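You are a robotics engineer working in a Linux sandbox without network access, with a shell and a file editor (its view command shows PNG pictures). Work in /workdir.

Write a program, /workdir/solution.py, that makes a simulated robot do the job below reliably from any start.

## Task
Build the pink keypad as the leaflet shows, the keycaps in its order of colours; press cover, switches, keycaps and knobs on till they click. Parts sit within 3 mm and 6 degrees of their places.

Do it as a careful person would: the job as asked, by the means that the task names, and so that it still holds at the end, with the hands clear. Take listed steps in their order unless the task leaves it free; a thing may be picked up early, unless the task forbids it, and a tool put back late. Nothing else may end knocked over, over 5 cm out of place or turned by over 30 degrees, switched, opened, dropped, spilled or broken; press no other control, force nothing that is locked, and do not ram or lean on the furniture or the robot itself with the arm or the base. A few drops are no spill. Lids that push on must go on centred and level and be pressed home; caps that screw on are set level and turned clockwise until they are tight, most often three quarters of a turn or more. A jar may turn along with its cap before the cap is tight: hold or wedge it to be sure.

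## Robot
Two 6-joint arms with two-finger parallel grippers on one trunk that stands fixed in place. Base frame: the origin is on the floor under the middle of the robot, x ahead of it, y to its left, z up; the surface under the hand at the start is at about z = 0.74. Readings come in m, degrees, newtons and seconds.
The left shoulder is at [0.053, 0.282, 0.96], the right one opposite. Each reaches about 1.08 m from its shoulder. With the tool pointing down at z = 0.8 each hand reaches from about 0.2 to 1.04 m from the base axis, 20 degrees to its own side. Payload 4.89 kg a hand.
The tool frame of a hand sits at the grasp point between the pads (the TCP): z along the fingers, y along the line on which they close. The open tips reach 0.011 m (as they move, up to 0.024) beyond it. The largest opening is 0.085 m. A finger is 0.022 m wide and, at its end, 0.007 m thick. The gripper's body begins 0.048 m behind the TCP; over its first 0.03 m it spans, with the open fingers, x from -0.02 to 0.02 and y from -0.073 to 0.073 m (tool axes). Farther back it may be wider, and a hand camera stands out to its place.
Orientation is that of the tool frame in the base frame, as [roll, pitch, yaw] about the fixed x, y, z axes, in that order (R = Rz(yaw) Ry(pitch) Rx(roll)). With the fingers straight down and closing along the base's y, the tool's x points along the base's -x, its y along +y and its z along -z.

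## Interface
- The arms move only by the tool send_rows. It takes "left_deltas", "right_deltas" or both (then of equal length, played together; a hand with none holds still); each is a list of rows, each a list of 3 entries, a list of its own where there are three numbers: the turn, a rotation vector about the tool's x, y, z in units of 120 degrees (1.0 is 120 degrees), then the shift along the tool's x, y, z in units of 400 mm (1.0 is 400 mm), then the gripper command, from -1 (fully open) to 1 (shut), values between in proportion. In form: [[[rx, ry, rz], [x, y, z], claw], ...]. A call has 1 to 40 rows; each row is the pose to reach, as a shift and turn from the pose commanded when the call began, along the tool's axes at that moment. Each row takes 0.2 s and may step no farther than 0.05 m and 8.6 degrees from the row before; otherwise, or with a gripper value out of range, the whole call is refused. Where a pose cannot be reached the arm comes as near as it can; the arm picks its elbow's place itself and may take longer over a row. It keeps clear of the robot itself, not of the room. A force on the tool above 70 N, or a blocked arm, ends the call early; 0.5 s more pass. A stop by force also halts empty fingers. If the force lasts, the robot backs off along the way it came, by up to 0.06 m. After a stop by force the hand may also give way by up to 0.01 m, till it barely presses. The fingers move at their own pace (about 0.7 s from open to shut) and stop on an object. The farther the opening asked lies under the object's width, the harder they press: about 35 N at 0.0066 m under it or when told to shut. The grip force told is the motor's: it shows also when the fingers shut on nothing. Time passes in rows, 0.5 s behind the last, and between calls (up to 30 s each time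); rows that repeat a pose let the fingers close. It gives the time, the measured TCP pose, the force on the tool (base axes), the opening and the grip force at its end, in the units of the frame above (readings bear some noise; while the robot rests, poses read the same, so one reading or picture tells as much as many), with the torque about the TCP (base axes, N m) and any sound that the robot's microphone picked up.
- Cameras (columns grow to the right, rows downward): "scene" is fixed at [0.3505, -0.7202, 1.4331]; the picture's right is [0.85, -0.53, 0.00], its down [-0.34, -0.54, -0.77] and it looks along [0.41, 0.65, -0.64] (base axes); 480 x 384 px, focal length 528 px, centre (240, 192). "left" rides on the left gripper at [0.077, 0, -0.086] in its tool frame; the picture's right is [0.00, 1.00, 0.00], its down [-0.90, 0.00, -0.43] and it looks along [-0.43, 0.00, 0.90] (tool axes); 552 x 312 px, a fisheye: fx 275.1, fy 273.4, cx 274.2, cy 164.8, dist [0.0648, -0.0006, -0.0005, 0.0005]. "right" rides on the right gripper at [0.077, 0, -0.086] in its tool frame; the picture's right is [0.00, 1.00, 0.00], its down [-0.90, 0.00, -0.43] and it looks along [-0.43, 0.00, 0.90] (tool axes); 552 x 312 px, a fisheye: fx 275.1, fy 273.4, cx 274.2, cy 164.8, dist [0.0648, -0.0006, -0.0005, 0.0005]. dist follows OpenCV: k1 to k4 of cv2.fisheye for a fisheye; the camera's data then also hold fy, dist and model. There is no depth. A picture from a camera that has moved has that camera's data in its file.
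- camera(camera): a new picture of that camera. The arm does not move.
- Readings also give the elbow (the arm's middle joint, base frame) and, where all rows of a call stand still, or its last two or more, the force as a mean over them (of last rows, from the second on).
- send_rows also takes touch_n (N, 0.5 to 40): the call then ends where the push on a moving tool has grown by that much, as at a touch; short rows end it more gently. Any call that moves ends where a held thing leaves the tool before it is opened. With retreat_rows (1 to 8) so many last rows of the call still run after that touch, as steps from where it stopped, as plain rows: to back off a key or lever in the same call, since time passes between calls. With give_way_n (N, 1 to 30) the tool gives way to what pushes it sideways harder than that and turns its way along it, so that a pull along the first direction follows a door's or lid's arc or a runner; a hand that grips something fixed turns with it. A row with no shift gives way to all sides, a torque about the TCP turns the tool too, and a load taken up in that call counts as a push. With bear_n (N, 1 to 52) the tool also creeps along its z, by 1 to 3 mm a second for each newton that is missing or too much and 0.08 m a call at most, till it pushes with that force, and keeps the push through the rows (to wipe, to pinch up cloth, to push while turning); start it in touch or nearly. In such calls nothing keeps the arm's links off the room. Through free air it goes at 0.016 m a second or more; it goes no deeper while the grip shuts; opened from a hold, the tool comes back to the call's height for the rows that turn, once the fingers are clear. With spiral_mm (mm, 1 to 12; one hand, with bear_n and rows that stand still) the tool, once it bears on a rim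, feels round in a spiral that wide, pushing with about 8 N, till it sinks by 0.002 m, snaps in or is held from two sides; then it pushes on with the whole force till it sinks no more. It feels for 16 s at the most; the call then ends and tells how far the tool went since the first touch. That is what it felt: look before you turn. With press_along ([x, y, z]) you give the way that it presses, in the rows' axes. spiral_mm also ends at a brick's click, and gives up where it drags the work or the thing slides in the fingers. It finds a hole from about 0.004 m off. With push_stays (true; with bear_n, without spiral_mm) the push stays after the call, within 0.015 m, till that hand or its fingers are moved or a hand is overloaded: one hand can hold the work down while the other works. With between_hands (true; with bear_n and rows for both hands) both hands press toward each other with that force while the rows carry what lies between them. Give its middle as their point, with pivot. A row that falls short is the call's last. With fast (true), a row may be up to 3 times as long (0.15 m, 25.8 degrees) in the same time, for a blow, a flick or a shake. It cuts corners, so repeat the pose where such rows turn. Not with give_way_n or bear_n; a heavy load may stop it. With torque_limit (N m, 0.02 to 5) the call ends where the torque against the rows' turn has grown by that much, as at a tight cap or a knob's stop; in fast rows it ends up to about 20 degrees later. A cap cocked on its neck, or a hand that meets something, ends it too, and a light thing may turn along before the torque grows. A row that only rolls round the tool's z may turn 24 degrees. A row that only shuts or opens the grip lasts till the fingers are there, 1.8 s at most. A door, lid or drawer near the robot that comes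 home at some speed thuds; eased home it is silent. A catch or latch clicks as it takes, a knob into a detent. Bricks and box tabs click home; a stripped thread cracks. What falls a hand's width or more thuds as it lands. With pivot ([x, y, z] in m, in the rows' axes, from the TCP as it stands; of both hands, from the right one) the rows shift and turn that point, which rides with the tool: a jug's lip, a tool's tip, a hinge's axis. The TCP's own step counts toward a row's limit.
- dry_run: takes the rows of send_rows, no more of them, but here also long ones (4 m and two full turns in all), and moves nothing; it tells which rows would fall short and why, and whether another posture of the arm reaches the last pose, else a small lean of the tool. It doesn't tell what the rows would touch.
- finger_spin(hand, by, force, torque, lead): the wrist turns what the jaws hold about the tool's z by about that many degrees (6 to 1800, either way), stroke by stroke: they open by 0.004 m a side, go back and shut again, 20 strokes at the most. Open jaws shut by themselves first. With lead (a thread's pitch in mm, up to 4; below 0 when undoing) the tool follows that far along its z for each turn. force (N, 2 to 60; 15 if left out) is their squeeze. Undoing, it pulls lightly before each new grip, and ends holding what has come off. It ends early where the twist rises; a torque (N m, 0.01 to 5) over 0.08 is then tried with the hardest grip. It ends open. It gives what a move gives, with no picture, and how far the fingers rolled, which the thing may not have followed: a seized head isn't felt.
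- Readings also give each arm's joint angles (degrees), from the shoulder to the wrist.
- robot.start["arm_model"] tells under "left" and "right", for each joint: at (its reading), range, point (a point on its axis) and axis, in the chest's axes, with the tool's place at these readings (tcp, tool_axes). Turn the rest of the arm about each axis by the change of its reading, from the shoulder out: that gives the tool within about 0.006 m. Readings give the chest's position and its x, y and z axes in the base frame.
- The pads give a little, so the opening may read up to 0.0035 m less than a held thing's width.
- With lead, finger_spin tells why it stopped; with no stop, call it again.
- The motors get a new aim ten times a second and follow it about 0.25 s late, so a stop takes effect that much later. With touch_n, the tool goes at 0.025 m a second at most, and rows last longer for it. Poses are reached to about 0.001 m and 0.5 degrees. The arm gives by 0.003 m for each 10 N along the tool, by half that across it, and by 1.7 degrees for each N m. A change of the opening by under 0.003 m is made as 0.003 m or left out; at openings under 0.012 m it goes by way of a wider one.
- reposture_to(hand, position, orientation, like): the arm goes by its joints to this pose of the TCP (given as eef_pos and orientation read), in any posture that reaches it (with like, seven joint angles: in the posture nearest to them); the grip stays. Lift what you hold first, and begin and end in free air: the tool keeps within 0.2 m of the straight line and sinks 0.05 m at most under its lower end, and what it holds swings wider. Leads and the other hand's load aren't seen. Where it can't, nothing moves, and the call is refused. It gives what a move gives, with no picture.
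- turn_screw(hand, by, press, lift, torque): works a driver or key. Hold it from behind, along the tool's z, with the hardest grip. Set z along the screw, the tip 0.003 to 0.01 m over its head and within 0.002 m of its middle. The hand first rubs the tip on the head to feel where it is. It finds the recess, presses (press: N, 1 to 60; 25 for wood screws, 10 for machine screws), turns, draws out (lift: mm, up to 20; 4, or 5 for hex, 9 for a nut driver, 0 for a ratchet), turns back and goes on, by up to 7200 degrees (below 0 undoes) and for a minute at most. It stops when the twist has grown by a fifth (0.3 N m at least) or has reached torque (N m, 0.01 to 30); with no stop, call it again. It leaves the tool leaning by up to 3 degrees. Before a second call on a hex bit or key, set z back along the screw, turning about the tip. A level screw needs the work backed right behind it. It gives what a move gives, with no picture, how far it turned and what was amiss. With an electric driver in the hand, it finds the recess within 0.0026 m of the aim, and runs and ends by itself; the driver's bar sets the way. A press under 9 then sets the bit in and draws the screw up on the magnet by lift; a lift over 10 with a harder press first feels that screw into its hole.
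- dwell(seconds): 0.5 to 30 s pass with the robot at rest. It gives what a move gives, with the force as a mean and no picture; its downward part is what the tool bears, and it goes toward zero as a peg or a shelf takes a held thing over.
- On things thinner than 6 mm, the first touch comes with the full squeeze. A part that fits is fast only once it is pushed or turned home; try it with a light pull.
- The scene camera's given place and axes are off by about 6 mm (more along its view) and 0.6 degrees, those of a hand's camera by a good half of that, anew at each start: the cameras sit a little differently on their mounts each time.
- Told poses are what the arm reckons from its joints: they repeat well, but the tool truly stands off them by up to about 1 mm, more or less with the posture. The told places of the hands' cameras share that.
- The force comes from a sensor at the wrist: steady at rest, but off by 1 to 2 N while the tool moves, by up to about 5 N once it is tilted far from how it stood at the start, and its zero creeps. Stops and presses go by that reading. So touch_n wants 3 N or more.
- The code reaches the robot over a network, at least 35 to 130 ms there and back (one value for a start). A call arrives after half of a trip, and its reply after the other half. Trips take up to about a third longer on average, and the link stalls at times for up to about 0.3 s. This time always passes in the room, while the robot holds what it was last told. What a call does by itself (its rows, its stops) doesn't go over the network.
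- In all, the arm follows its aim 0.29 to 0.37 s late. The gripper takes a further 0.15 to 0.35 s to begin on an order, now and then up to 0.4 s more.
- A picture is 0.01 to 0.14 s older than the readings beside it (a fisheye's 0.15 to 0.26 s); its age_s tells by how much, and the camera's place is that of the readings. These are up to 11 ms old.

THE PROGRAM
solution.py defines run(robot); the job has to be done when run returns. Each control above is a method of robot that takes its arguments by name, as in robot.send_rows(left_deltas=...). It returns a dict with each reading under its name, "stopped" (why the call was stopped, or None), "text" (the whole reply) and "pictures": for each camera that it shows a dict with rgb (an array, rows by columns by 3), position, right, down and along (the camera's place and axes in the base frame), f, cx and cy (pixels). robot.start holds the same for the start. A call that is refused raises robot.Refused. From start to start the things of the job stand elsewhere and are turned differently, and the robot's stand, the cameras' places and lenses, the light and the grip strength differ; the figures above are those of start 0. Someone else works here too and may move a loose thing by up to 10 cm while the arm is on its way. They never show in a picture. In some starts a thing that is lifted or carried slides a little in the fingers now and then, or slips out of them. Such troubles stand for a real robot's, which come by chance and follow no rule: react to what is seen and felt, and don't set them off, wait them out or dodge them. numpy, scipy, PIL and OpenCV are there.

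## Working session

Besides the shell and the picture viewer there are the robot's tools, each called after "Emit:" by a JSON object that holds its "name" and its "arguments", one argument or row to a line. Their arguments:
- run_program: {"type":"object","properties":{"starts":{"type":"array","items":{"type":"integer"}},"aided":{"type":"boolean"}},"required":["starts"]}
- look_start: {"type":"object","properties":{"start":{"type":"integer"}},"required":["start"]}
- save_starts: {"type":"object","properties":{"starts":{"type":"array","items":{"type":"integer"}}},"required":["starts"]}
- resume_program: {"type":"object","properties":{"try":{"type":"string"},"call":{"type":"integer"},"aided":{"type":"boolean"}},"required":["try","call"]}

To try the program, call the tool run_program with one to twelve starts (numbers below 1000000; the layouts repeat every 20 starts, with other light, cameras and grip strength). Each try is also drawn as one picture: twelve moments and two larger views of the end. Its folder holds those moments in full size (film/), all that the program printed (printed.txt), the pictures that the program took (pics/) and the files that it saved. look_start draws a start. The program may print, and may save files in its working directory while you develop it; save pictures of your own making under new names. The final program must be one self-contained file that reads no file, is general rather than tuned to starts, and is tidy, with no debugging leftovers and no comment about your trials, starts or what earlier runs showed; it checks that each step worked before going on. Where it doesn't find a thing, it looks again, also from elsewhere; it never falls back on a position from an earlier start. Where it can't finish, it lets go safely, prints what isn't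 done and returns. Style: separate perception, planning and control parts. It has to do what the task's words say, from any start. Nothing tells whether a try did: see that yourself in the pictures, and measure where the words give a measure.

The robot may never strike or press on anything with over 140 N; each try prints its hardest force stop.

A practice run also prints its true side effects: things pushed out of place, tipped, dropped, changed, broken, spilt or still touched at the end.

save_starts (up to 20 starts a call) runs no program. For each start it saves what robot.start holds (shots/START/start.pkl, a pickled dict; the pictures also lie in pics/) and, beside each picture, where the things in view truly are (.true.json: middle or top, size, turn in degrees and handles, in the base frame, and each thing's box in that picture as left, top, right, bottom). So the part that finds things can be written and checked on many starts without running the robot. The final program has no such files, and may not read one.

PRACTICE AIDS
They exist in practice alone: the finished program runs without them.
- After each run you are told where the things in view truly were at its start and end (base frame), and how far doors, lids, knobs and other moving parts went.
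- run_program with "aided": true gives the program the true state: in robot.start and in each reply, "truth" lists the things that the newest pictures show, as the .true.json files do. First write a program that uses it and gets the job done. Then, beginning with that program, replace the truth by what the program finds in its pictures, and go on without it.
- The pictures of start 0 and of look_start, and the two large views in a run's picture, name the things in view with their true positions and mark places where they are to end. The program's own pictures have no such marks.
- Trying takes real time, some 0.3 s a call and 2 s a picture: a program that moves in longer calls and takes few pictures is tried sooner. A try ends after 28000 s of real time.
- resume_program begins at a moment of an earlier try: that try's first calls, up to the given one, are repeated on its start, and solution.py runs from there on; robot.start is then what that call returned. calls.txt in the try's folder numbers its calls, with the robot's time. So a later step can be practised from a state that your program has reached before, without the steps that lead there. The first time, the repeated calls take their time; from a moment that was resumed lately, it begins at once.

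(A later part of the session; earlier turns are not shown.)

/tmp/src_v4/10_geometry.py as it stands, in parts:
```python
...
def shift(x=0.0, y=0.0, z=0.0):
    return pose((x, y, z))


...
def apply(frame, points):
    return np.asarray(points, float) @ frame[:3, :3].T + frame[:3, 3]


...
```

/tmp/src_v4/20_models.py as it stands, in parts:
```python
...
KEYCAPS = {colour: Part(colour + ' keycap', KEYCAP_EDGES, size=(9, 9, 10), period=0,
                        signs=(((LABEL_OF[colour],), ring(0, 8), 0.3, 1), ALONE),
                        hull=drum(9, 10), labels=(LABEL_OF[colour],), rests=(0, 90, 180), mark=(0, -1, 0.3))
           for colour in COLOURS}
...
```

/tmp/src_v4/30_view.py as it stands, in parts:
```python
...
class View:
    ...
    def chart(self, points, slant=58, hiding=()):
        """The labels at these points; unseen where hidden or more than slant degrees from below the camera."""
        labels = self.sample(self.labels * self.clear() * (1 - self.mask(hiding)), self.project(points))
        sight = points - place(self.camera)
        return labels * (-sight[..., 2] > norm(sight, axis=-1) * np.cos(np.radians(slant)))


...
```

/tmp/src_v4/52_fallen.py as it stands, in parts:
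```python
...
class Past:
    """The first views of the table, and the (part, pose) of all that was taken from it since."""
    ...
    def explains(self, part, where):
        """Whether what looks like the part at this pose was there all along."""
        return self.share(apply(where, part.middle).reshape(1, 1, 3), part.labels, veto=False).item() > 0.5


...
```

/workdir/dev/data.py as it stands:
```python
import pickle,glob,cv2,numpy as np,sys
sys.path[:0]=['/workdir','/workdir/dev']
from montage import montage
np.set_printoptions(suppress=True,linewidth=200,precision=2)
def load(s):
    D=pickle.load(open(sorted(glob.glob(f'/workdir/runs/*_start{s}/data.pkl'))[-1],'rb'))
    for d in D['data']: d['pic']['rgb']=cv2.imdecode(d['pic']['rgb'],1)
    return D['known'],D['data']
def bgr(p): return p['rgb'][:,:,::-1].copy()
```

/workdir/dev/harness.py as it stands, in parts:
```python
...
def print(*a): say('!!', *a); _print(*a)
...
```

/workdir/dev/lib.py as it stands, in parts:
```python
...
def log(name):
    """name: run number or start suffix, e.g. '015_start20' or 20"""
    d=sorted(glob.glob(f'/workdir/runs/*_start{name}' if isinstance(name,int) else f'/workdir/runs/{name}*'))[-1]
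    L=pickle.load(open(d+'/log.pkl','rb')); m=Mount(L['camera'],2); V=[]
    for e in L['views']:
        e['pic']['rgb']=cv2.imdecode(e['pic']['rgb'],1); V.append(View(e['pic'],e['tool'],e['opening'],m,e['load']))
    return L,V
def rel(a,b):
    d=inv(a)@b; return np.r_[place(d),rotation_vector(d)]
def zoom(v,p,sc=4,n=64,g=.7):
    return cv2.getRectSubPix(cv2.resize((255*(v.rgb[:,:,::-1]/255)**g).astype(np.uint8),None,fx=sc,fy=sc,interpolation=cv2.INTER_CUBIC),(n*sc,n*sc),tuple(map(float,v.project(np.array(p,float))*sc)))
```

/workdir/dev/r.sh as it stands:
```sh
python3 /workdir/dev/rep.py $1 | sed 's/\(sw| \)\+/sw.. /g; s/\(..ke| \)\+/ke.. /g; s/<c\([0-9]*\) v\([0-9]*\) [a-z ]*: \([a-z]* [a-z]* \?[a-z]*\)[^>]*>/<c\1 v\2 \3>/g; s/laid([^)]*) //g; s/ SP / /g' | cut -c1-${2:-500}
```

Emit:
{"name": "run_program", "arguments": {
  "starts": [80,81,82,83,84,85],
  "aided": true
}}

```text
start 80: the program ran to its end; ended at 932 s after 605 calls; force stops 0; side effects: none; picture: runs/036_start80/film.png
truly, at the start (base frame, m): keypad case middle [0.704, -0.101, 0.75], turned -88.0 degrees; keypad battery middle [0.728, -0.279, 0.745], turned -3.0 degrees; keypad board middle [0.531, 0.033, 0.75], turned -145.0 degrees; keypad cover middle [0.62, -0.1, 0.746], turned -90.0 degrees; key switch middle [0.655, 0.107, 0.748], turned 141.0 degrees; white keycap middle [0.505, -0.113, 0.745], turned 86.0 degrees; key switch middle [0.706, 0.045, 0.748], turned 90.0 degrees; yellow keycap middle [0.547, -0.111, 0.745], turned 161.0 degrees; key switch middle [0.672, 0.063, 0.748], turned -24.0 degrees; teal keycap middle [0.931, -0.372, 0.745], turned -1.0 degrees; key switch middle [0.829, 0.213, 0.748], turned -95.0 degrees; purple keycap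 middle [0.682, -0.336, 0.745], turned 155.0 degrees; key switch middle [0.768, -0.027, 0.748], turned -71.0 degrees; red keycap middle [0.555, -0.065, 0.745], turned 157.0 degrees; key switch middle [0.752, 0.071, 0.748], turned -104.0 degrees; green keycap middle [0.779, -0.211, 0.745], turned 73.0 degrees
truly, at the end (base frame, m): keypad case middle [0.707, -0.102, 0.75], turned -89.0 degrees; keypad battery middle [0.71, -0.101, 0.75], turned -88.0 degrees; keypad board middle [0.71, -0.102, 0.766], turned -89.0 degrees; keypad cover middle [0.709, -0.102, 0.758], turned -89.0 degrees; key switch middle [0.708, -0.047, 0.766], turned -179.0 degrees; white keycap middle [0.708, -0.047, 0.775], turned -93.0 degrees; key switch middle [0.71, -0.113, 0.766], turned -89.0 degrees; yellow keycap middle [0.709, -0.069, 0.775], turned 163.0 degrees; key switch middle [0.709, -0.091, 0.766], turned 2.0 degrees; teal keycap middle [0.709, -0.091, 0.775], turned 30.0 degrees; key switch middle [0.71, -0.135, 0.766], turned -88.0 degrees; purple keycap middle [0.71, -0.113, 0.775], turned -23.0 degrees; red keycap middle [0.71, -0.135, 0.775], turned 158.0 degrees; key switch middle [0.711, -0.157, 0.766], turned -89.0 degrees; green keycap middle [0.711, -0.157, 0.775], turned 6.0 degrees; silver knob middle [0.708, -0.019, 0.775], turned 148.0 degrees
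green keycap: injected
END done 17 real 581

start 81: the program ran to its end; ended at 1580 s after 936 calls; force stops 0; side effects: none; picture: runs/036_start81/film.png
truly, at the start (base frame, m): keypad case middle [0.661, -0.071, 0.75], turned -91.0 degrees; keypad battery middle [0.409, -0.23, 0.745], turned 129.0 degrees; keypad board middle [0.468, -0.046, 0.759], turned -111.0 degrees; keypad cover middle [0.587, -0.079, 0.746], turned -91.0 degrees; key switch middle [0.734, -0.105, 0.748], turned -24.0 degrees; white keycap middle [0.686, -0.296, 0.745], turned 42.0 degrees; key switch middle [0.782, -0.052, 0.748], turned -72.0 degrees; yellow keycap middle [0.798, -0.301, 0.745], turned 5.0 degrees; key switch middle [0.62, 0.21, 0.748], turned -178.0 degrees; teal keycap middle [0.833, -0.346, 0.745], turned 145.0 degrees; key switch middle [0.386, 0.063, 0.748], turned -160.0 degrees; purple keycap middle [0.619, -0.257, 0.745], turned 84.0 degrees; key switch middle [0.717, 0.082, 0.748], turned 43.0 degrees; red keycap middle [0.676, -0.219, 0.745], turned 104.0 degrees; green keycap middle [0.7, -0.369, 0.745], turned 30.0 degrees; silver knob middle [0.743, -0.191, 0.748], turned 45.0 degrees
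truly, at the end (base frame, m): keypad case middle [0.661, -0.071, 0.75], turned -90.0 degrees; keypad battery middle [0.663, -0.071, 0.75], turned -90.0 degrees; keypad board middle [0.663, -0.072, 0.766], turned -90.0 degrees; keypad cover middle [0.663, -0.071, 0.758], turned -90.0 degrees; key switch middle [0.663, -0.104, 0.766], turned 180.0 degrees; white keycap middle [0.663, -0.016, 0.775], turned -138.0 degrees; key switch middle [0.663, -0.06, 0.766], turned -91.0 degrees; yellow keycap middle [0.663, -0.038, 0.775], turned -41.0 degrees; key switch middle [0.663, -0.038, 0.766], turned 180.0 degrees; teal keycap middle [0.663, -0.06, 0.775], turned -170.0 degrees; key switch middle [0.663, -0.016, 0.766], turned -180.0 degrees; purple keycap middle [0.663, -0.082, 0.775], turned -97.0 degrees; key switch middle [0.663, -0.082, 0.766], turned 179.0 degrees; red keycap middle [0.663, -0.104, 0.775], turned 103.0 degrees; green keycap middle [0.663, -0.126, 0.775], turned 125.0 degrees; silver knob middle [0.663, -0.155, 0.775], turned -134.0 degrees
switch: injected
switch: the fingers did not close on it
switch: injected
switch: the fingers did not close on it
green keycap: injected
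green keycap: the fingers did not close on it
END done 17 real 903

start 82: the program ran to its end; ended at 954 s after 616 calls; force stops 0; side effects: none; picture: runs/036_start82/film.png
truly, at the start (base frame, m): keypad case middle [0.692, -0.068, 0.75], turned -94.0 degrees; keypad battery middle [0.786, -0.266, 0.745], turned 0.0 degrees; keypad board middle [0.492, 0.187, 0.757], turned -167.0 degrees; keypad cover middle [0.492, 0.006, 0.746], turned 79.0 degrees; key switch middle [0.719, -0.26, 0.748], turned 137.0 degrees; white keycap middle [0.986, -0.302, 0.745], turned -14.0 degrees; key switch middle [0.816, -0.06, 0.748], turned -14.0 degrees; yellow keycap middle [0.59, -0.267, 0.745], turned -85.0 degrees; key switch middle [0.747, 0.084, 0.748], turned 32.0 degrees; teal keycap middle [0.798, -0.205, 0.745], turned -157.0 degrees; key switch middle [0.547, 0.17, 0.748], turned -38.0 degrees; purple keycap middle [0.851, -0.292, 0.745], turned 115.0 degrees; key switch middle [0.495, 0.163, 0.748], turned 12.0 degrees; red keycap middle [0.616, -0.143, 0.745], turned 38.0 degrees; key switch middle [0.503, 0.288, 0.748], turned 115.0 degrees; green keycap middle [0.753, -0.221, 0.745], turned -89.0 degrees
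truly, at the end (base frame, m): keypad case middle [0.693, -0.068, 0.75], turned -94.0 degrees; keypad battery middle [0.695, -0.067, 0.75], turned -94.0 degrees; keypad board middle [0.695, -0.068, 0.766], turned -94.0 degrees; keypad cover middle [0.695, -0.068, 0.758], turned -94.0 degrees; key switch middle [0.699, -0.013, 0.766], turned -4.0 degrees; white keycap middle [0.699, -0.013, 0.775], turned 86.0 degrees; key switch middle [0.694, -0.079, 0.766], turned 176.0 degrees; yellow keycap middle [0.698, -0.035, 0.775], turned -145.0 degrees; key switch middle [0.698, -0.035, 0.766], turned -4.0 degrees; teal keycap middle [0.696, -0.057, 0.775], turned -160.0 degrees; key switch middle [0.693, -0.101, 0.766], turned -94.0 degrees; purple keycap middle [0.694, -0.079, 0.775], turned -70.0 degrees; key switch middle [0.691, -0.123, 0.766], turned -4.0 degrees; red keycap middle [0.693, -0.101, 0.775], turned 34.0 degrees; key switch middle [0.696, -0.057, 0.766], turned 86.0 degrees; green keycap middle [0.691, -0.123, 0.775], turned -94.0 degrees
yellow keycap: injected
yellow keycap: the fingers did not close on it
END done 17 real 573

start 83: the program ran to its end; ended at 1649 s after 971 calls; force stops 0; side effects: none; picture: runs/036_start83/film.png
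truly, at the start (base frame, m): keypad case middle [0.752, -0.121, 0.75], turned -86.0 degrees; keypad battery middle [0.94, -0.377, 0.745], turned -160.0 degrees; keypad board middle [0.722, 0.099, 0.753], turned -19.0 degrees; keypad cover middle [0.671, -0.079, 0.746], turned -90.0 degrees; key switch middle [0.834, -0.055, 0.748], turned -157.0 degrees; white keycap middle [0.578, -0.123, 0.745], turned 97.0 degrees; key switch middle [0.523, 0.114, 0.748], turned 89.0 degrees; yellow keycap middle [0.752, -0.34, 0.745], turned 167.0 degrees; key switch middle [0.728, 0.193, 0.748], turned -18.0 degrees; teal keycap middle [0.865, -0.115, 0.745], turned 167.0 degrees; key switch middle [0.575, -0.233, 0.748], turned -112.0 degrees; purple keycap middle [0.837, -0.256, 0.745], turned -10.0 degrees; key switch middle [0.67, 0.157, 0.748], turned 40.0 degrees; red keycap middle [0.713, -0.386, 0.745], turned 81.0 degrees; key switch middle [0.847, -0.188, 0.748], turned -85.0 degrees; green keycap middle [0.845, -0.357, 0.745], turned 106.0 degrees
truly, at the end (base frame, m): keypad case middle [0.762, -0.118, 0.75], turned -82.0 degrees; keypad battery middle [0.765, -0.118, 0.75], turned 98.0 degrees; keypad board middle [0.764, -0.118, 0.766], turned -82.0 degrees; keypad cover middle [0.765, -0.118, 0.758], turned -82.0 degrees; key switch middle [0.763, -0.107, 0.766], turned -172.0 degrees; white keycap middle [0.757, -0.064, 0.775], turned -75.0 degrees; key switch middle [0.757, -0.064, 0.766], turned 98.0 degrees; yellow keycap middle [0.76, -0.085, 0.775], turned 174.0 degrees; key switch middle [0.769, -0.151, 0.766], turned 8.0 degrees; teal keycap middle [0.763, -0.107, 0.775], turned -161.0 degrees; key switch middle [0.76, -0.085, 0.766], turned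 -82.0 degrees; purple keycap middle [0.766, -0.129, 0.775], turned -133.0 degrees; key switch middle [0.772, -0.173, 0.766], turned -82.0 degrees; red keycap middle [0.769, -0.151, 0.775], turned 89.0 degrees; key switch middle [0.766, -0.129, 0.766], turned 98.0 degrees; green keycap middle [0.772, -0.173, 0.775], turned 114.0 degrees
teal keycap: injected
purple keycap: injected
purple keycap: the fingers did not close on it
knob: injected
knob: it did not go in
knob: it did not go in
knob: it did not go in
END done 17 real 973

start 84: the program ran to its end; ended at 1189 s after 719 calls; force stops 0; side effects: none; picture: runs/036_start84/film.png
truly, at the start (base frame, m): keypad case middle [0.759, -0.054, 0.75], turned 89.0 degrees; keypad battery middle [0.746, -0.206, 0.745], turned -108.0 degrees; keypad board middle [0.67, 0.166, 0.75], turned -179.0 degrees; keypad cover middle [0.554, -0.062, 0.746], turned -8.0 degrees; key switch middle [0.703, 0.062, 0.748], turned 133.0 degrees; white keycap middle [0.85, -0.268, 0.745], turned 64.0 degrees; key switch middle [0.841, 0.16, 0.748], turned 52.0 degrees; yellow keycap middle [0.675, -0.271, 0.745], turned -41.0 degrees; key switch middle [0.863, -0.073, 0.748], turned 157.0 degrees; teal keycap middle [0.721, -0.307, 0.745], turned 30.0 degrees; key switch middle [0.631, 0.086, 0.748], turned -139.0 degrees; purple keycap middle [0.95, -0.383, 0.745], turned -91.0 degrees; key switch middle [0.674, -0.143, 0.748], turned 177.0 degrees; red keycap middle [0.881, -0.343, 0.745], turned 108.0 degrees; key switch middle [0.696, 0.019, 0.748], turned -87.0 degrees; green keycap middle [0.58, -0.164, 0.745], turned -30.0 degrees
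truly, at the end (base frame, m): keypad case middle [0.76, -0.054, 0.75], turned 89.0 degrees; keypad battery middle [0.758, -0.054, 0.75], turned 89.0 degrees; keypad board middle [0.757, -0.055, 0.766], turned 89.0 degrees; keypad cover middle [0.758, -0.054, 0.758], turned 89.0 degrees; key switch middle [0.759, -0.021, 0.766], turned 89.0 degrees; white keycap middle [0.756, -0.109, 0.775], turned -118.0 degrees; key switch middle [0.758, -0.043, 0.766], turned 179.0 degrees; yellow keycap middle [0.757, -0.087, 0.775], turned -125.0 degrees; teal keycap middle [0.758, -0.065, 0.775], turned -117.0 degrees; key switch middle [0.758, -0.065, 0.766], turned 179.0 degrees; purple keycap middle [0.758, -0.043, 0.775], turned 72.0 degrees; key switch middle [0.756, -0.109, 0.766], turned 179.0 degrees; red keycap middle [0.759, -0.021, 0.775], turned -114.0 degrees; key switch middle [0.757, -0.087, 0.766], turned -91.0 degrees; green keycap middle [0.759, 0.001, 0.775], turned -32.0 degrees; silver knob middle [0.755, -0.137, 0.775], turned -95.0 degrees
teal keycap: injected
red keycap: injected
knob: injected
END done 17 real 701

start 85: the program ran to its end; ended at 1841 s after 975 calls; force stops 0; side effects: none; picture: runs/036_start85/film.png
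truly, at the start (base frame, m): keypad case middle [0.593, -0.134, 0.75], turned -92.0 degrees; keypad battery middle [0.675, -0.344, 0.745], turned 27.0 degrees; keypad board middle [0.446, 0.09, 0.75], turned 179.0 degrees; keypad cover middle [0.409, -0.153, 0.746], turned -105.0 degrees; key switch middle [0.57, 0.066, 0.748], turned 165.0 degrees; white keycap middle [0.615, -0.289, 0.745], turned 140.0 degrees; key switch middle [0.663, 0.116, 0.748], turned 145.0 degrees; yellow keycap middle [0.546, -0.382, 0.745], turned 75.0 degrees; key switch middle [0.523, -0.041, 0.748], turned 165.0 degrees; teal keycap middle [0.662, -0.026, 0.745], turned 153.0 degrees; key switch middle [0.632, 0.157, 0.748], turned 90.0 degrees; purple keycap middle [0.667, -0.452, 0.745], turned -121.0 degrees; key switch middle [0.71, 0.112, 0.748], turned 148.0 degrees; red keycap middle [0.691, -0.134, 0.745], turned -123.0 degrees; key switch middle [0.582, 0.002, 0.748], turned -137.0 degrees; green keycap middle [0.483, -0.382, 0.745], turned 126.0 degrees
truly, at the end (base frame, m): keypad case middle [0.593, -0.134, 0.75], turned -92.0 degrees; keypad battery middle [0.595, -0.134, 0.75], turned 88.0 degrees; keypad board middle [0.596, -0.134, 0.766], turned -92.0 degrees; keypad cover middle [0.595, -0.134, 0.758], turned -92.0 degrees; key switch middle [0.594, -0.167, 0.766], turned 179.0 degrees; white keycap middle [0.597, -0.079, 0.775], turned -42.0 degrees; key switch middle [0.595, -0.123, 0.766], turned 179.0 degrees; yellow keycap middle [0.628, -0.111, 0.749], turned 88.0 degrees; key switch middle [0.594, -0.189, 0.766], turned 179.0 degrees; teal keycap middle [0.662, -0.026, 0.745], turned 153.0 degrees; key switch middle [0.597, -0.079, 0.766], turned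 88.0 degrees; purple keycap middle [0.667, -0.452, 0.745], turned -121.0 degrees; key switch middle [0.596, -0.101, 0.766], turned 179.0 degrees; red keycap middle [0.691, -0.134, 0.745], turned -123.0 degrees; key switch middle [0.595, -0.145, 0.766], turned -2.0 degrees; green keycap middle [0.483, -0.382, 0.745], turned 126.0 degrees
switch: injected
switch: the fingers did not close on it
yellow keycap: injected
yellow keycap: the fingers did not close on it
yellow keycap: the fingers did not close on it
yellow keycap: the fingers did not close on it
yellow keycap: the fingers did not close on it
yellow keycap: the fingers did not close on it
Stopped because no yellow keycap was found. Not done: yellow keycap, teal keycap, purple keycap, red keycap, green keycap, knob, knob.
END done 10 real 944
```

```bash
cd /workdir && dev/r.sh 036 900; grep -h -A1 -B1 "way_home" runs/036*/trace.txt | cut -c1-150 | head -20; grep -h "fit_laid" runs/036*/trace.txt | cut -c1-110; grep -E "fit_fallen|rescue|way_o|!!" runs/036_start85/trace.txt | grep -v "q0\.[012]" | cut -c1-170 | tail -32
```

```text
036_start80 ba| rest(board 0.66 740 1) rest(board 0.73 740 0) 
  INJ(yaw c90) NUDGE NUDGE bo| rest(cover 0.62 739 1) F T rest(cover 0.61 739 1) rest(cover 0.78 740 0) co| sw.. sw.. none(v95) ke.. 
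  INJ(keycap c480) S n5 [T.62 t90/e1 t90 v133] [T.50 t0/e1 t0 v138] ke.. kn| kn| <c605 v154 END done 17 real 581>
036_start81 none(v26) S ba| rest(board 0.87 749 5) rest(board 0.83 749 5) 
  INJ(yaw c124) NUDGE NUDGE bo| F T co| sw.. 
  INJ(switch c326) S n2 [T.44 t0/e0 t0 v107] [K.58 t0/e2 t0 v115] [K.54 t10/e1 t0 v119] 
  INJ(miss c382) OFF <c390 v119 did not close> S n3 [T.45 t99/e1 t99 v132] [T.45 t0/e0 t0 v136] [T.45 t0/e1 t0 v141] sw.. 
  INJ(switch c481) S n1 [K.55 t12/e2 t0 v166] [K.50 t5/e1 t0 v170] 
  INJ(miss c527) OFF <c535 v170 did not close> S n4 [T.45 t99/e1 t99 v183] [T.46 t0/e1 t0 v189] sw.. none(v194) ke.. 
  INJ(keycap c736) S n0 [K.62 t0/e1 t0 v235] [K.66 t1/e0 t0 v239] 
  INJ(miss c782) OFF <c790 v239 did not close> S n2 [T.66 t180/e1 t180 v252] [T.62 t90/e0 t90 v257] [T.52 t0/e1 t0 v262] ke.. kn| kn| <c936 v278 END done 17 real 903>
036_start82 ba| rest(board 0.59 740 7) rest(board 0.93 747 22) 
  INJ(yaw c97) bo| T F co| sw.. S sw.. none(v86) none(v87) ke.. 
  INJ(keycap c374) S n0 [K.67 t89/e2 t90 v111] [K.67 t89/e1 t90 v115] 
  INJ(miss c421) OFF <c429 v119 did not close> S n1 [T.71 t0/e1 t0 v132] ke.. kn| kn| <c616 v164 END done 17 real 573>
036_start83 ba| rest(board 0.89 742 5) 
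  INJ(yaw c97) NUDGE bo| F T co| sw.. sw.. ke.. 
  INJ(keycap c381) S n1 [T.69 t90/e1 t90 v105] [T.53 t0/e1 t0 v110] ke.. 
  INJ(keycap c464) S n0 [K.58 t0/e1 t0 v135] [K.46 t2/e5 t0 v139] 
  INJ(miss c511) OFF <c519 v139 did not close> S n1 [T.54 t90/e1 t90 v152] [T.53 t0/e1 t0 v169] ke.. 
  INJ(knob c674) S n8 [T.75 t0 true? v198] <c724 v202 it did not> [T.72 t0 true? v207] <c758 v211 it did not> [T.72 t0 true? v216] <c792 v220 it did not> [T.72 t0 true? v225] kn| none(v230) S S n5 [T.46 t90 true? v252] [T.73 t180 true? v257] [T.43 t90 true? v262] [T.73 t0 true? v268] kn| <c971 v276 END done 17 real 973>
036_start84 ba| rest(board 0.73 738 2) 
  INJ(yaw c101) NUDGE bo| rest(cover 0.76 740 0) F T rest(cover 0.76 740 0) PRESST co| sw.. none(v87) ke.. 
  INJ(keycap c397) S n1 [T.65 t0/e1 t0 v112] ke.. 
  INJ(keycap c488) S n3 [T.78 t90/e1 t90 v138] [T.72 t0/e1 t0 v154] ke.. kn| 
  INJ(knob c640) S n4 [T.53 t90 true? v183] [T.71 t0 true? v188] kn| <c719 v196 END done 17 real 701>
036_start85 ba| 
  INJ(yaw c85) bo| F T co| sw.. none(v55) sw.. 
  INJ(switch c276) S n5 [T.42 t0/e1 t0 v84] [K.56 t5/e2 t0 v92] [K.52 t17/e2 t0 v96] 
  INJ(miss c332) OFF <c340 v96 did not close> S n9 [T.44 t76/e1 t99 v109] [T.43 t0/e1 t0 v126] sw.. none(v135) ke.. 
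  INJ(keycap c496) S n0 [K.71 t91/e1 t90 v156] [K.68 t87/e1 t90 v160] 
  INJ(miss c542) OFF <c550 v164 did not close> S n1 [T.47 t90/e1 t90 v177] [K.34 t90/e10 t90 v185] DRAG <c612 v189 did not close> S n2 [T.47 t90/e1 t90 v202] [K.34 t92/e10 t90 v208] [K.37 t88/e8 t90 v212] DRAG <c681 v216 did not close> S n1 [T.46 t90/e1 t90 v229] [K.34 t90/e9 t90 v237] DRAG <c743 v241 did not close> S n1 [T.47 t90/e1 t90 v254] [K.35 t90/e10 t90 v262] DRAG <c806 v266 did not close> S n1 [T.47 t90/e1 t90 v279] [K.33 t90/e11 t90 v287] S S n1 [T.46 t90/e1 t90 v313] S n3 [T.47 t90/e1 t90 v326] [K.36 t90/e9 t90 v340] <c973 v344 Stopped because no yellow keycap was found. Not done: yellow keycap, teal keycap, purpl> <c975 v344 END done 10 real 944>
[174 c111 v41] fit_laid q 0.61 err 7.5 [ 0.03  1.46  2.25 -2.76 -2.03  1.18]
[174 c111 v41] way_home [58.  3. 30.] by [-4.8 -0.3  0. ]
[181 c115 v41]    send {'touch_n': 4.0} z 785.3 err [ 0.24  0.23 -4.77] F [-0.1, -0.2, 0.0] w 0.0 stop
--
[198 c125 v45] fit_laid q 0.63 err 4.9 [ 0.04 -0.55  1.68  1.51  1.47  0.58]
[198 c125 v45] way_home [-57.  -1.  29.] by [3.2 0.4 0. ]
[205 c129 v45]    send {'touch_n': 4.0} z 784.4 err [ 0.36  0.01 -5.06] F [0.3, -0.2, 0.5] w 0.0 stop
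--
[228 c142 v56] fit_laid q 0.80 err 5.6 [-0.22  1.53  1.77 -0.1   1.59 -1.04]
[228 c142 v56] way_home [-58.   3.  29.] by [-4.6 -0.2  0. ]
[235 c146 v56]    send {'touch_n': 4.0} z 785.2 err [ 0.38  0.25 -5.4 ] F [-0.5, 0.6, 1.6] w 0.0 stop
--
[253 c156 v60] fit_laid q 0.77 err 5.9 [-0.11 -1.36  1.82  3.21 -1.42 -0.64]
[253 c156 v60] way_home [57. -2. 29.] by [ 4.1 -0.4  0. ]
[260 c160 v60]    send {'touch_n': 4.0} z 784.3 err [-0.11 -0.23 -4.7 ] F [-0.1, 0.3, 1.9] w 0.0 stop
--
[203 c118 v42] fit_laid q 0.73 err 5.8 [ 0.18 -1.16  1.61  2.39  1.51  1.07]
[203 c118 v42] way_home [-57.  -2.  28.] by [4.3 0.8 0. ]
[210 c122 v42]    send {'touch_n': 4.0} z 785.0 err [ 0.24  0.36 -5.22] F [-0.3, 0.0, 1.6] w 0.0 stop
--
[114 c76 v30] fit_laid q 0.71 err 0.8 [-0.24  0.35  0.21  0.18 -0.43  0.46]
[174 c111 v41] fit_laid q 0.61 err 7.5 [ 0.03  1.46  2.25 -2.76 -2.03  1.18]
[198 c125 v45] fit_laid q 0.63 err 4.9 [ 0.04 -0.55  1.68  1.51  1.47  0.58]
[222 c139 v49] fit_laid q 0.60 err 0.8 [-0.11 -0.08 -0.41  0.52 -0.12 -0.11]
[166 c108 v44] fit_laid q 0.84 err 0.3 [-0.3   0.1   0.11  0.04 -0.02 -0.01]
[228 c142 v56] fit_laid q 0.80 err 5.6 [-0.22  1.53  1.77 -0.1   1.59 -1.04]
[253 c156 v60] fit_laid q 0.77 err 5.9 [-0.11 -1.36  1.82  3.21 -1.42 -0.64]
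[277 c170 v64] fit_laid q 0.66 err 0.9 [-0.2   0.44 -0.18 -0.43  0.23 -0.01]
[118 c77 v30] fit_laid q 0.80 err 1.1 [-0.46 -0.34  0.25 -0.63  0.13 -0.97]
[192 c117 v42] fit_laid q 0.66 err 0.7 [ 0.21 -0.13 -0.02  0.68 -0.04 -0.25]
[134 c81 v30] fit_laid q 0.79 err 0.6 [-0.15  0.23  0.03  0.7   0.18 -0.59]
[203 c118 v42] fit_laid q 0.73 err 5.8 [ 0.18 -1.16  1.61  2.39  1.51  1.07]
[227 c132 v46] fit_laid q 0.67 err 1.3 [-0.01 -0.13 -0.33  1.53  0.17 -0.25]
[136 c83 v32] fit_laid q 0.71 err 1.1 [-0.47 -0.63  0.14 -1.47  0.21  0.64]
[214 c122 v44] fit_laid q 0.73 err 5.7 [ 0.15 -1.49  1.39  2.96  1.44  0.94]
[240 c136 v48] fit_laid q 0.60 err 1.1 [-0.25  0.16 -0.68 -0.38 -0.14 -0.08]
[131 c77 v30] fit_laid q 0.82 err 0.7 [-0.42  0.3  -0.21 -1.16  0.29 -0.04]
[187 c108 v38] fit_laid q 0.61 err 0.9 [ 0.47  0.19 -0.01 -0.84 -0.21 -0.05]
[963 c541 v164] rescue_grips w 17.9 heading 144 lean 0 righting (-58, np.float64(33.50094214689274)) mid [-5.   -0.   25.67]
[967 c542 v164] !! INJECT miss
[972 c545 v164] way_off [-31.  20.  65.] by [27. -1.  0.]
[983 c550 v164] !! yellow keycap: the fingers did not close on it
[1026 c577 v177] fit_fallen T q0.47 t90 true e1 t90 at [ 627.4  -111.11  748.81]
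[1069 c595 v185] fit_fallen K q0.34 t90 true e10 t90 at [ 627.44 -113.62  758.16]
[1091 c604 v189] rescue_grips w 18.1 heading 180 lean 34 righting (34, np.float64(22.008447314282183)) mid [-12.68   0.    31.51]
[1104 c608 v189] way_out DRAG [25. 25.] from [ 632. -111.  749.]
[1111 c612 v189] !! yellow keycap: the fingers did not close on it
[1157 c640 v202] fit_fallen T q0.47 t90 true e1 t90 at [ 627.2  -110.4   748.81]
[1196 c655 v208] fit_fallen K q0.34 t92 true e10 t90 at [ 627.77 -108.31  758.16]
[1218 c664 v212] fit_fallen K q0.37 t88 true e8 t90 at [ 626.69 -111.65  757.03]
[1240 c673 v216] rescue_grips w 20.0 heading -7 lean 34 righting (-58, np.float64(66.86124917739554)) mid [-4.82 -0.   34.62]
[1251 c677 v216] way_out DRAG [32. 13.] from [ 632. -112.  749.]
[1257 c681 v216] !! yellow keycap: the fingers did not close on it
[1300 c708 v229] fit_fallen T q0.46 t90 true e1 t90 at [ 627.5  -111.02  748.81]
[1343 c726 v237] fit_fallen K q0.34 t90 true e9 t90 at [ 627.12 -108.05  757.47]
[1364 c735 v241] rescue_grips w 18.1 heading 180 lean 34 righting (34, np.float64(22.007824958540212)) mid [-12.68   0.    31.51]
[1377 c739 v241] way_out DRAG [ 25. -25.] from [ 632. -111.  749.]
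[1383 c743 v241] !! yellow keycap: the fingers did not close on it
[1425 c770 v254] fit_fallen T q0.47 t90 true e1 t90 at [ 627.27 -110.54  748.81]
[1468 c788 v262] fit_fallen K q0.35 t90 true e10 t90 at [ 626.91 -111.15  759.28]
[1490 c797 v266] rescue_grips w 19.9 heading -7 lean 34 righting (-58, np.float64(66.79026753828015)) mid [-4.82  0.   34.62]
[1506 c802 v266] way_out DRAG [32. 13.] from [ 632. -112.  749.]
[1512 c806 v266] !! yellow keycap: the fingers did not close on it
[1555 c833 v279] fit_fallen T q0.47 t90 true e1 t90 at [ 627.44 -110.51  748.81]
[1598 c851 v287] fit_fallen K q0.33 t90 true e11 t90 at [ 626.82 -111.98  759.97]
[1690 c905 v313] fit_fallen T q0.46 t90 true e1 t90 at [ 627.69 -111.37  748.81]
[1734 c931 v326] fit_fallen T q0.47 t90 true e1 t90 at [ 627.53 -110.84  748.81]
[1812 c964 v340] fit_fallen K q0.36 t90 true e9 t90 at [ 627.33 -112.55  758.08]
[1833 c973 v344] !! Stopped because no yellow keycap was found. Not done: yellow keycap, teal keycap, purple keycap, red keycap, green keycap, knob, knob.
[1840 c975 v344] !! END done 10 real 944
```

```bash
cd /workdir && cat src/52_fallen.py; awk '/INJECT knob/{f=1} f' runs/036_start83/trace.txt | grep -v "q0\.[012]" | cut -c1-190 | head -48; grep -E "measure_keypad" runs/036_start83/trace.txt | awk '{print $2,$6,$7,$8,$9,$10}' | grep -E " -?[1-9][0-9]*\.[0-9]" | head
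```

```text
# ---------------------------------------------------------------------------------------------
# Perception: small parts that have fallen and may lie any way up
# ---------------------------------------------------------------------------------------------

BEARINGS = circle(1, 0, count=16)[:, :2]
MARK_POINTS = np.vstack([(0, 0, 0), circle(1.2, 0, count=4)[:, :3], circle(6, 0, count=7)[:, :3]])
BLOB, BLOB_HALO = ring(0, 5), ring(14, 19)
# For each round of the search: the gap for the score, the share of the scatter, how many poses are kept.
FALLEN_SEARCH = ((0.3, 1, 300), (0.25, 0.6, 150), (0.2, 0.4, 100), (0.15, 0.25, 50), (0.12, 0.12, 30), (0.12, 0, 1))


class Clues:
    """What one view says about a small part's pose: by its outline, its colour and its mark,
    which is the switch's red stem, the battery's yellow band or the dark hole in a foot."""

    def __init__(self, view, part):
        def share(labels):
            return cv2.GaussianBlur(np.isin(view.labels, labels).astype(np.float32), (0, 0), 1)

        self.view, self.part, self.tint = view, part, share(RED if part is SWITCH else YELLOW)
        self.image = np.dstack([np.log(view.smooth + 25), share(part.labels) * view.clear()])

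    def outline(self, frames):
        """Points on the outline of the part at each of these poses, their weights and the outline's middle."""
        hull = apply_each(frames, self.part.hull)
        if self.part is KNOB:   # its lower half mirrors the table
            highest = np.take_along_axis(hull, hull[..., 2:].argmax(1)[:, None], 1)
            hull = np.where(hull[..., 2:] > hull[..., 2:].mean(1, keepdims=True) - 2, hull, highest)
        pixels = self.view.project(hull)
        corners = np.take_along_axis(pixels, (pixels @ BEARINGS.T).argmax(1)[..., None], 1)
        sides = np.roll(corners, -1, 1) - corners
        points = np.hstack([corners + share * sides for share in (0.17, 0.5, 0.83)])
        weights = np.tile(norm(sides, axis=2), 3)
        return points, weights / weights.sum(1, keepdims=True), corners.mean(1, keepdims=True)

    def mark(self, frames):
        """Above 0 where the mark shows as it should, below 0 where it is missing, 0 where it faces away."""
        height, facing, steepest = self.part.mark
        points = apply_each(frames, MARK_POINTS + (0, 0, height))
        sight = place(self.view.camera) - points[:, 0]
        shown = facing * (sight * frames[:, :3, 2]).sum(1) / norm(sight, axis=1) > steepest
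        pixels = self.view.project(points)
        if self.part in (SWITCH, BATTERY):
            return shown * (View.sample(self.tint, pixels[:, 0], cv2.INTER_LINEAR) - 0.35)
        light = View.sample(self.view.tones, pixels, cv2.INTER_LINEAR)[..., 2]
        return shown * (((np.median(light[:, 5:], axis=1) - light[:, :5].min(1)) / 0.3).clip(0, 1) - 0.35)

    def score(self, frames, gap):
        """How well each pose's outline parts the part's colour, gap inside it, from something else gap outside."""
        points, weights, middle = self.outline(frames)
        core, inside, outside = (View.sample(self.image, middle + scale * (points - middle), cv2.INTER_LINEAR)
                                 for scale in (0.5, 1 - gap, 1 + gap))
        contrast = norm((inside - outside)[..., :3], axis=2)
        edge = contrast / (contrast + 0.15) * (0.4 + 0.6 * inside[..., 3]) * (1 - 0.4 * outside[..., 3])
        score = (edge * weights).sum(1) * (0.3 + 0.7 * (core[..., 3] * weights).sum(1))
        return score * (1 + 0.4 * self.mark(frames))


def resting(part, states):
    """Poses for rows of: x and y of the part's middle, the height of its lowest point, yaw, tilt and spin."""
    rotations = Rotation.from_euler('ZXZ', states[:, 3:], degrees=True).as_matrix()
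    frames = np.tile(np.eye(4), (len(states), 1, 1))
    frames[:, :3, :3] = rotations
    frames[:, :2, 3] = states[:, :2] - rotations[:, :2] @ part.middle
    frames[:, 2, 3] = states[:, 2] - (rotations[:, 2] @ part.body.T).min(1)
    return frames


def fit_fallen(views, part, spots, loose=False, others=(), upright=True):
    """The best pose of a part that rests near one of these spots, in one of its usual ways or, if loose,
    anyhow. It is not sought at the points in others, and counts as upright only if its edges show just so."""
    rests = part.rests if upright else part.rests[1:]
    clues = [Clues(view, part) for view in views]

    def score(frames):
        free = (norm(apply_each(frames, [part.middle]) - np.reshape(others, (-1, 3)), axis=2) > 12.5).all(1)
        return free * np.mean([clue.score(frames, gap) for clue in clues], axis=0)

    random = np.random.default_rng(0)
    count = max(6000, 24 * len(spots))
    states = np.column_stack([spots[np.arange(count) % len(spots)], random.uniform(0, 360, count),
                              random.choice(rests, count), np.zeros(count)])
    scatter = np.array([3, 3, 3 * loose, 25, 20 * loose, 20 * loose])
    for gap, share, kept in FALLEN_SEARCH:
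        scores = np.concatenate([score(batch) for batch in np.array_split(resting(part, states), count // 2000)])
        best = states[np.argsort(-scores)[:kept]]
        children = best.repeat(10, 0) + random.normal(size=(10 * kept, 6)) * scatter * share
        children[::5, 4] = random.choice(rests, 2 * kept)
        children[1::5, 3] += 180
        states = np.vstack([best, children])
    where = resting(part, best)[0]
    if not loose and tilt_of(where) < 1 and fit_lying(views, part, where).quality < (0.75 if part is KNOB else 0.5):
        return fit_fallen(views, part, spots, loose, others, upright=False)
    return Fit(where, scores.max())


def label_share(views, points, labels, hiding=(), veto=True):
    """For each point, about the share of the views that show one of the labels; NaN if none
    shows the point and, with veto, 0 if one shows the bare table."""
    charts = np.array([view.chart(points, hiding=hiding) for view in views])
    shown = (charts != UNSEEN).sum(0)
    share = np.isin(charts, labels).sum(0) / (shown + 0.5) * ((charts != TABLE).all(0) | (not veto))
    return np.where(shown, share, np.nan)


@dataclass
class Past:
    """The first views of the table, and the (part, pose) of all that was taken from it since."""
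    views: list
    emptied: list = field(default_factory=list)

    def share(self, points, labels, veto=True):
        """The share of those views that show one of the labels at each point, on something that is still there."""
        share = np.nan_to_num(label_share(self.views, points, labels, veto=veto), nan=1)
        for gone, where in self.emptied:
            share[(abs(apply(inv(where), points)[..., :2]) < np.add(gone.size[:2], 8)).all(-1)] = 0
        return share

    def explains(self, part, where):
        """Whether what looks like the part at this pose was there all along."""
        return self.share(apply(where, part.middle).reshape(1, 1, 3), part.labels, veto=False).item() > 0.5


def strays(views, past, part, terrain, keypad):
    """Where a small part's colour shows anew, likeliest first. The part may lie on the table, on a flat
    thing or, if it isn't grey, beside the mat; the keypad, given as its corners, is left out."""
    cell, found = 2, []
    for floor in (terrain.table, terrain.table + 11):
        points = grid(*(np.arange(low, high, cell) for low, high in WORK_AREA), floor + 6)
        old = cv2.dilate(past.share(points, part.labels), np.ones((3, 3)))
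        new = np.nan_to_num(label_share(views, points, part.labels, [keypad]) - 2 * old).clip(0)
        core, halo = (cv2.filter2D(new, -1, kernel_of(region, 20, cell, 0)) for region in (BLOB, BLOB_HALO))
        score = core - halo
        peaks = (score > 0.2) & (score == cv2.dilate(score, np.ones((13, 13))))
        found += [(value, shift(x, y, floor)) for value, (x, y, _) in zip(score[peaks], points[peaks])]
    beyond = 0 if {WHITE, DARK} & set(part.labels) else 250
    places = [where for _, where in distinct(found, part.size[0] + 6)
              if terrain.holds(where, beyond) and not past.explains(part, where)]
    return sorted(places, key=lambda where: not terrain.holds(where))
[1103 c674 v185] !! INJECT knob
[1103 c674 v185] !! knob: injected
[1126 c694 v194] survey 
[1126 c694 v194] strays 8 [array([ 892., -256.]), array([714., 426.]), array([708., 472.]), array([ 930., -276.]), array([ 936., -128.]), array([ 936., -148.]), array([904., 354.]), array([9
[1143 c703 v198] fit_fallen T q0.75 t0 true? at [ 883.73 -253.17  748.26]
[1147 c705 v199] close_estimate knob [ 883.9  -253.15  740.33] yaw 0.0 tilt 0.0 moved 0.6 
[1147 c705 v199] best_grip yaw 105 makeshift 0 strain 0
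[1151 c708 v200] refit q 1.00 d [-0.72  0.22  0.04] r [-0.05 -0.01  0.  ]
[1153 c709 v200]    send {'touch_n': 5} z 768.7 err [-0.07 -0.33  0.19] F [0.6, 0.5, 0.4] w 31.2 
[1155 c710 v200] in_fingers [ 0.12  0.4  28.37] w 20.0
[1158 c713 v201] measure_keypad True [0.32 0.22 0.26 0.07] last view q 0.77 n 91 [0.01 0.01 0.01]
[1161 c715 v201]    send {'touch_n': 6} z 813.8 err [ 0.15  0.49 -0.51] F [0.6, 0.3, 0.3] w 20.0 
[1161 c715 v201] touch foot 17.01 over seat
[1162 c717 v202] measure_keypad True [-0.07 -0.54 -0.69 -0.26] last view q 0.73 n 155 [ 0.15 -0.01  0.19]
[1169 c721 v202] settle [-0.05 -0.3  -0.    0.4   0.    0.18]
[1171 c722 v202]    send {'touch_n': 4.0} z 806.8 err [ -0.16   0.3  -14.7 ] F [0.5, 0.2, 0.9] w 20.0 stop
[1171 c722 v202] touch foot 10.70 over seat
[1188 c723 v202]    send {'bear_n': 8, 'spiral_mm': 2.5} z 804.3 err [3.95 0.53 2.47] F [3.9, 1.5, 9.4] w 20.0  the right tool went since the first touch: [-0.0006, -0.0039, -0.0026]
[1189 c724 v202] !! knob: it did not go in
[1196 c729 v203]    send {'touch_n': 4.0} z 769.3 err [-0.11 -0.31 -6.11] F [0.3, 0.0, 1.5] w 20.0 stop
[1196 c729 v203] touch foot -26.80 over seat
[1218 c740 v207] fit_fallen T q0.72 t0 true? at [645.   -38.48 748.26]
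[1222 c742 v208] close_estimate knob [645.14 -38.18 740.53] yaw 0.0 tilt 0.0 moved 0.3 
[1222 c742 v208] best_grip yaw 105 makeshift 0 strain 0
[1225 c745 v209] refit q 1.00 d [-0.2   0.1   0.15] r [-0.1  -0.05  0.  ]
[1227 c746 v209]    send {'touch_n': 5} z 769.3 err [ 0.44  0.36 -0.21] F [0.5, 0.1, 0.6] w 30.7 
[1229 c747 v209] in_fingers [-0.35 -0.39 28.78] w 20.0
[1232 c750 v210] measure_keypad True [-0.73  0.5   0.61  0.52] last view q 0.80 n 99 [ 0. -0. -0.]
[1234 c752 v210]    send {'touch_n': 6} z 814.3 err [-0.11 -0.26 -0.69] F [0.3, 0.2, 0.9] w 20.0 
[1234 c752 v210] touch foot 17.19 over seat
[1235 c754 v211] measure_keypad True [-0.02 -0.03  0.02 -0.03] last view q 0.71 n 152 [-0.01 -0.   -0.01]
[1237 c755 v211] settle [ 0.11 -0.23 -0.46 -0.1   0.1  -0.13]
[1240 c756 v211]    send {'touch_n': 4.0} z 803.1 err [-0.45 -0.06 -9.96] F [0.5, -0.3, 1.3] w 20.0 stop
[1240 c756 v211] touch foot 5.96 over seat
[1257 c757 v211]    send {'bear_n': 8, 'spiral_mm': 2.5} z 803.0 err [-2.4  -2.04  0.11] F [-2.2, 4.7, 6.9] w 20.0  the right tool went since the first touch: [0.0021, 0.0022, 0.0001]
[1258 c758 v211] !! knob: it did not go in
[1266 c763 v212]    send {'touch_n': 4.0} z 769.5 err [ 0.42 -0.25 -5.91] F [0.2, 0.0, 1.1] w 20.0 stop
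[1266 c763 v212] touch foot -27.64 over seat
[1288 c774 v216] fit_fallen T q0.72 t0 true? at [645.12 -36.12 748.26]
[1292 c776 v217] close_estimate knob [645.21 -35.78 740.77] yaw 0.0 tilt 0.0 moved 0.3 
[1292 c776 v217] best_grip yaw 120 makeshift 0 strain 0
[1295 c779 v218] refit q 1.00 d [0.41 0.07 0.15] r [-0.05 -0.04  0.  ]
[1297 c780 v218]    send {'touch_n': 5} z 769.5 err [-0.62  0.12 -0.17] F [0.6, 0.1, 0.6] w 31.2 
[1299 c781 v218] in_fingers [ 0.43 -0.17 28.63] w 20.0
[1302 c784 v219] measure_keypad True [-1.9   4.77  0.01  2.64] last view q 0.80 n 98 [-0.  0.  0.]
[1304 c786 v219]    send {'touch_n': 6} z 813.3 err [-0.19 -0.11  0.2 ] F [0.5, 0.1, 0.5] w 20.0 
[1304 c786 v219] touch foot 16.30 over seat
[1305 c788 v220] measure_keypad True [ 0.04  0.02 -0.23 -0.01] last view q 0.72 n 147 [ 0.1  -0.   -0.02]
c784 [-1.9 4.77 0.01 2.64] last
c818 [1.05 3.33 0.14 1.52] last
c949 [ 0.29 1.44 -0. 0.24]
```

```bash
cd /workdir && cat > dev/t1.py <<'E'
from lib import *
L,V=log('036_start85'); F=[f for f in L['fallen'] if f['last']==178][0]
K=L['views'][177]['keypad']; print(rel(K,F['pose']@shift(*KEYCAPS['yellow'].middle))[:3], rel(K,F['pose'])[:3], F['q'])
p=apply(F['pose'],KEYCAPS['yellow'].middle).reshape(1,1,3)
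print([int(v.chart(p).item()) for v in V[:9]], Past(V[:9]).explains(KEYCAPS['yellow'],F['pose']))
cv2.imwrite('/workdir/viz/a.png',np.hstack([zoom(v,p.ravel(),4,80) for v in V[174:178]]))
E
rm -f viz/a.png; cd dev && python3 t1.py; grep -E "c5[5-9][0-9]" ../runs/036_start85/trace.txt | cut -c1-160
```

```text
[-23.47  31.44   8.69] [-23.56  36.44   8.69] 0.46933872637260765
[1, 1, 1, 0, 1, 1, 2, 1, 3] False
[983 c550 v164] !! yellow keycap: the fingers did not close on it
[1007 c569 v173] survey 
[1007 c569 v173] strays 1 [array([ 630., -112.])]
[1026 c577 v177] fit_fallen T q0.47 t90 true e1 t90 at [ 627.4  -111.11  748.81]
[1048 c586 v181] fit_fallen K q0.26 t90 true e16 t90 at [ 627.39 -108.35  764.93]
[1069 c595 v185] fit_fallen K q0.34 t90 true e10 t90 at [ 627.44 -113.62  758.16]
```

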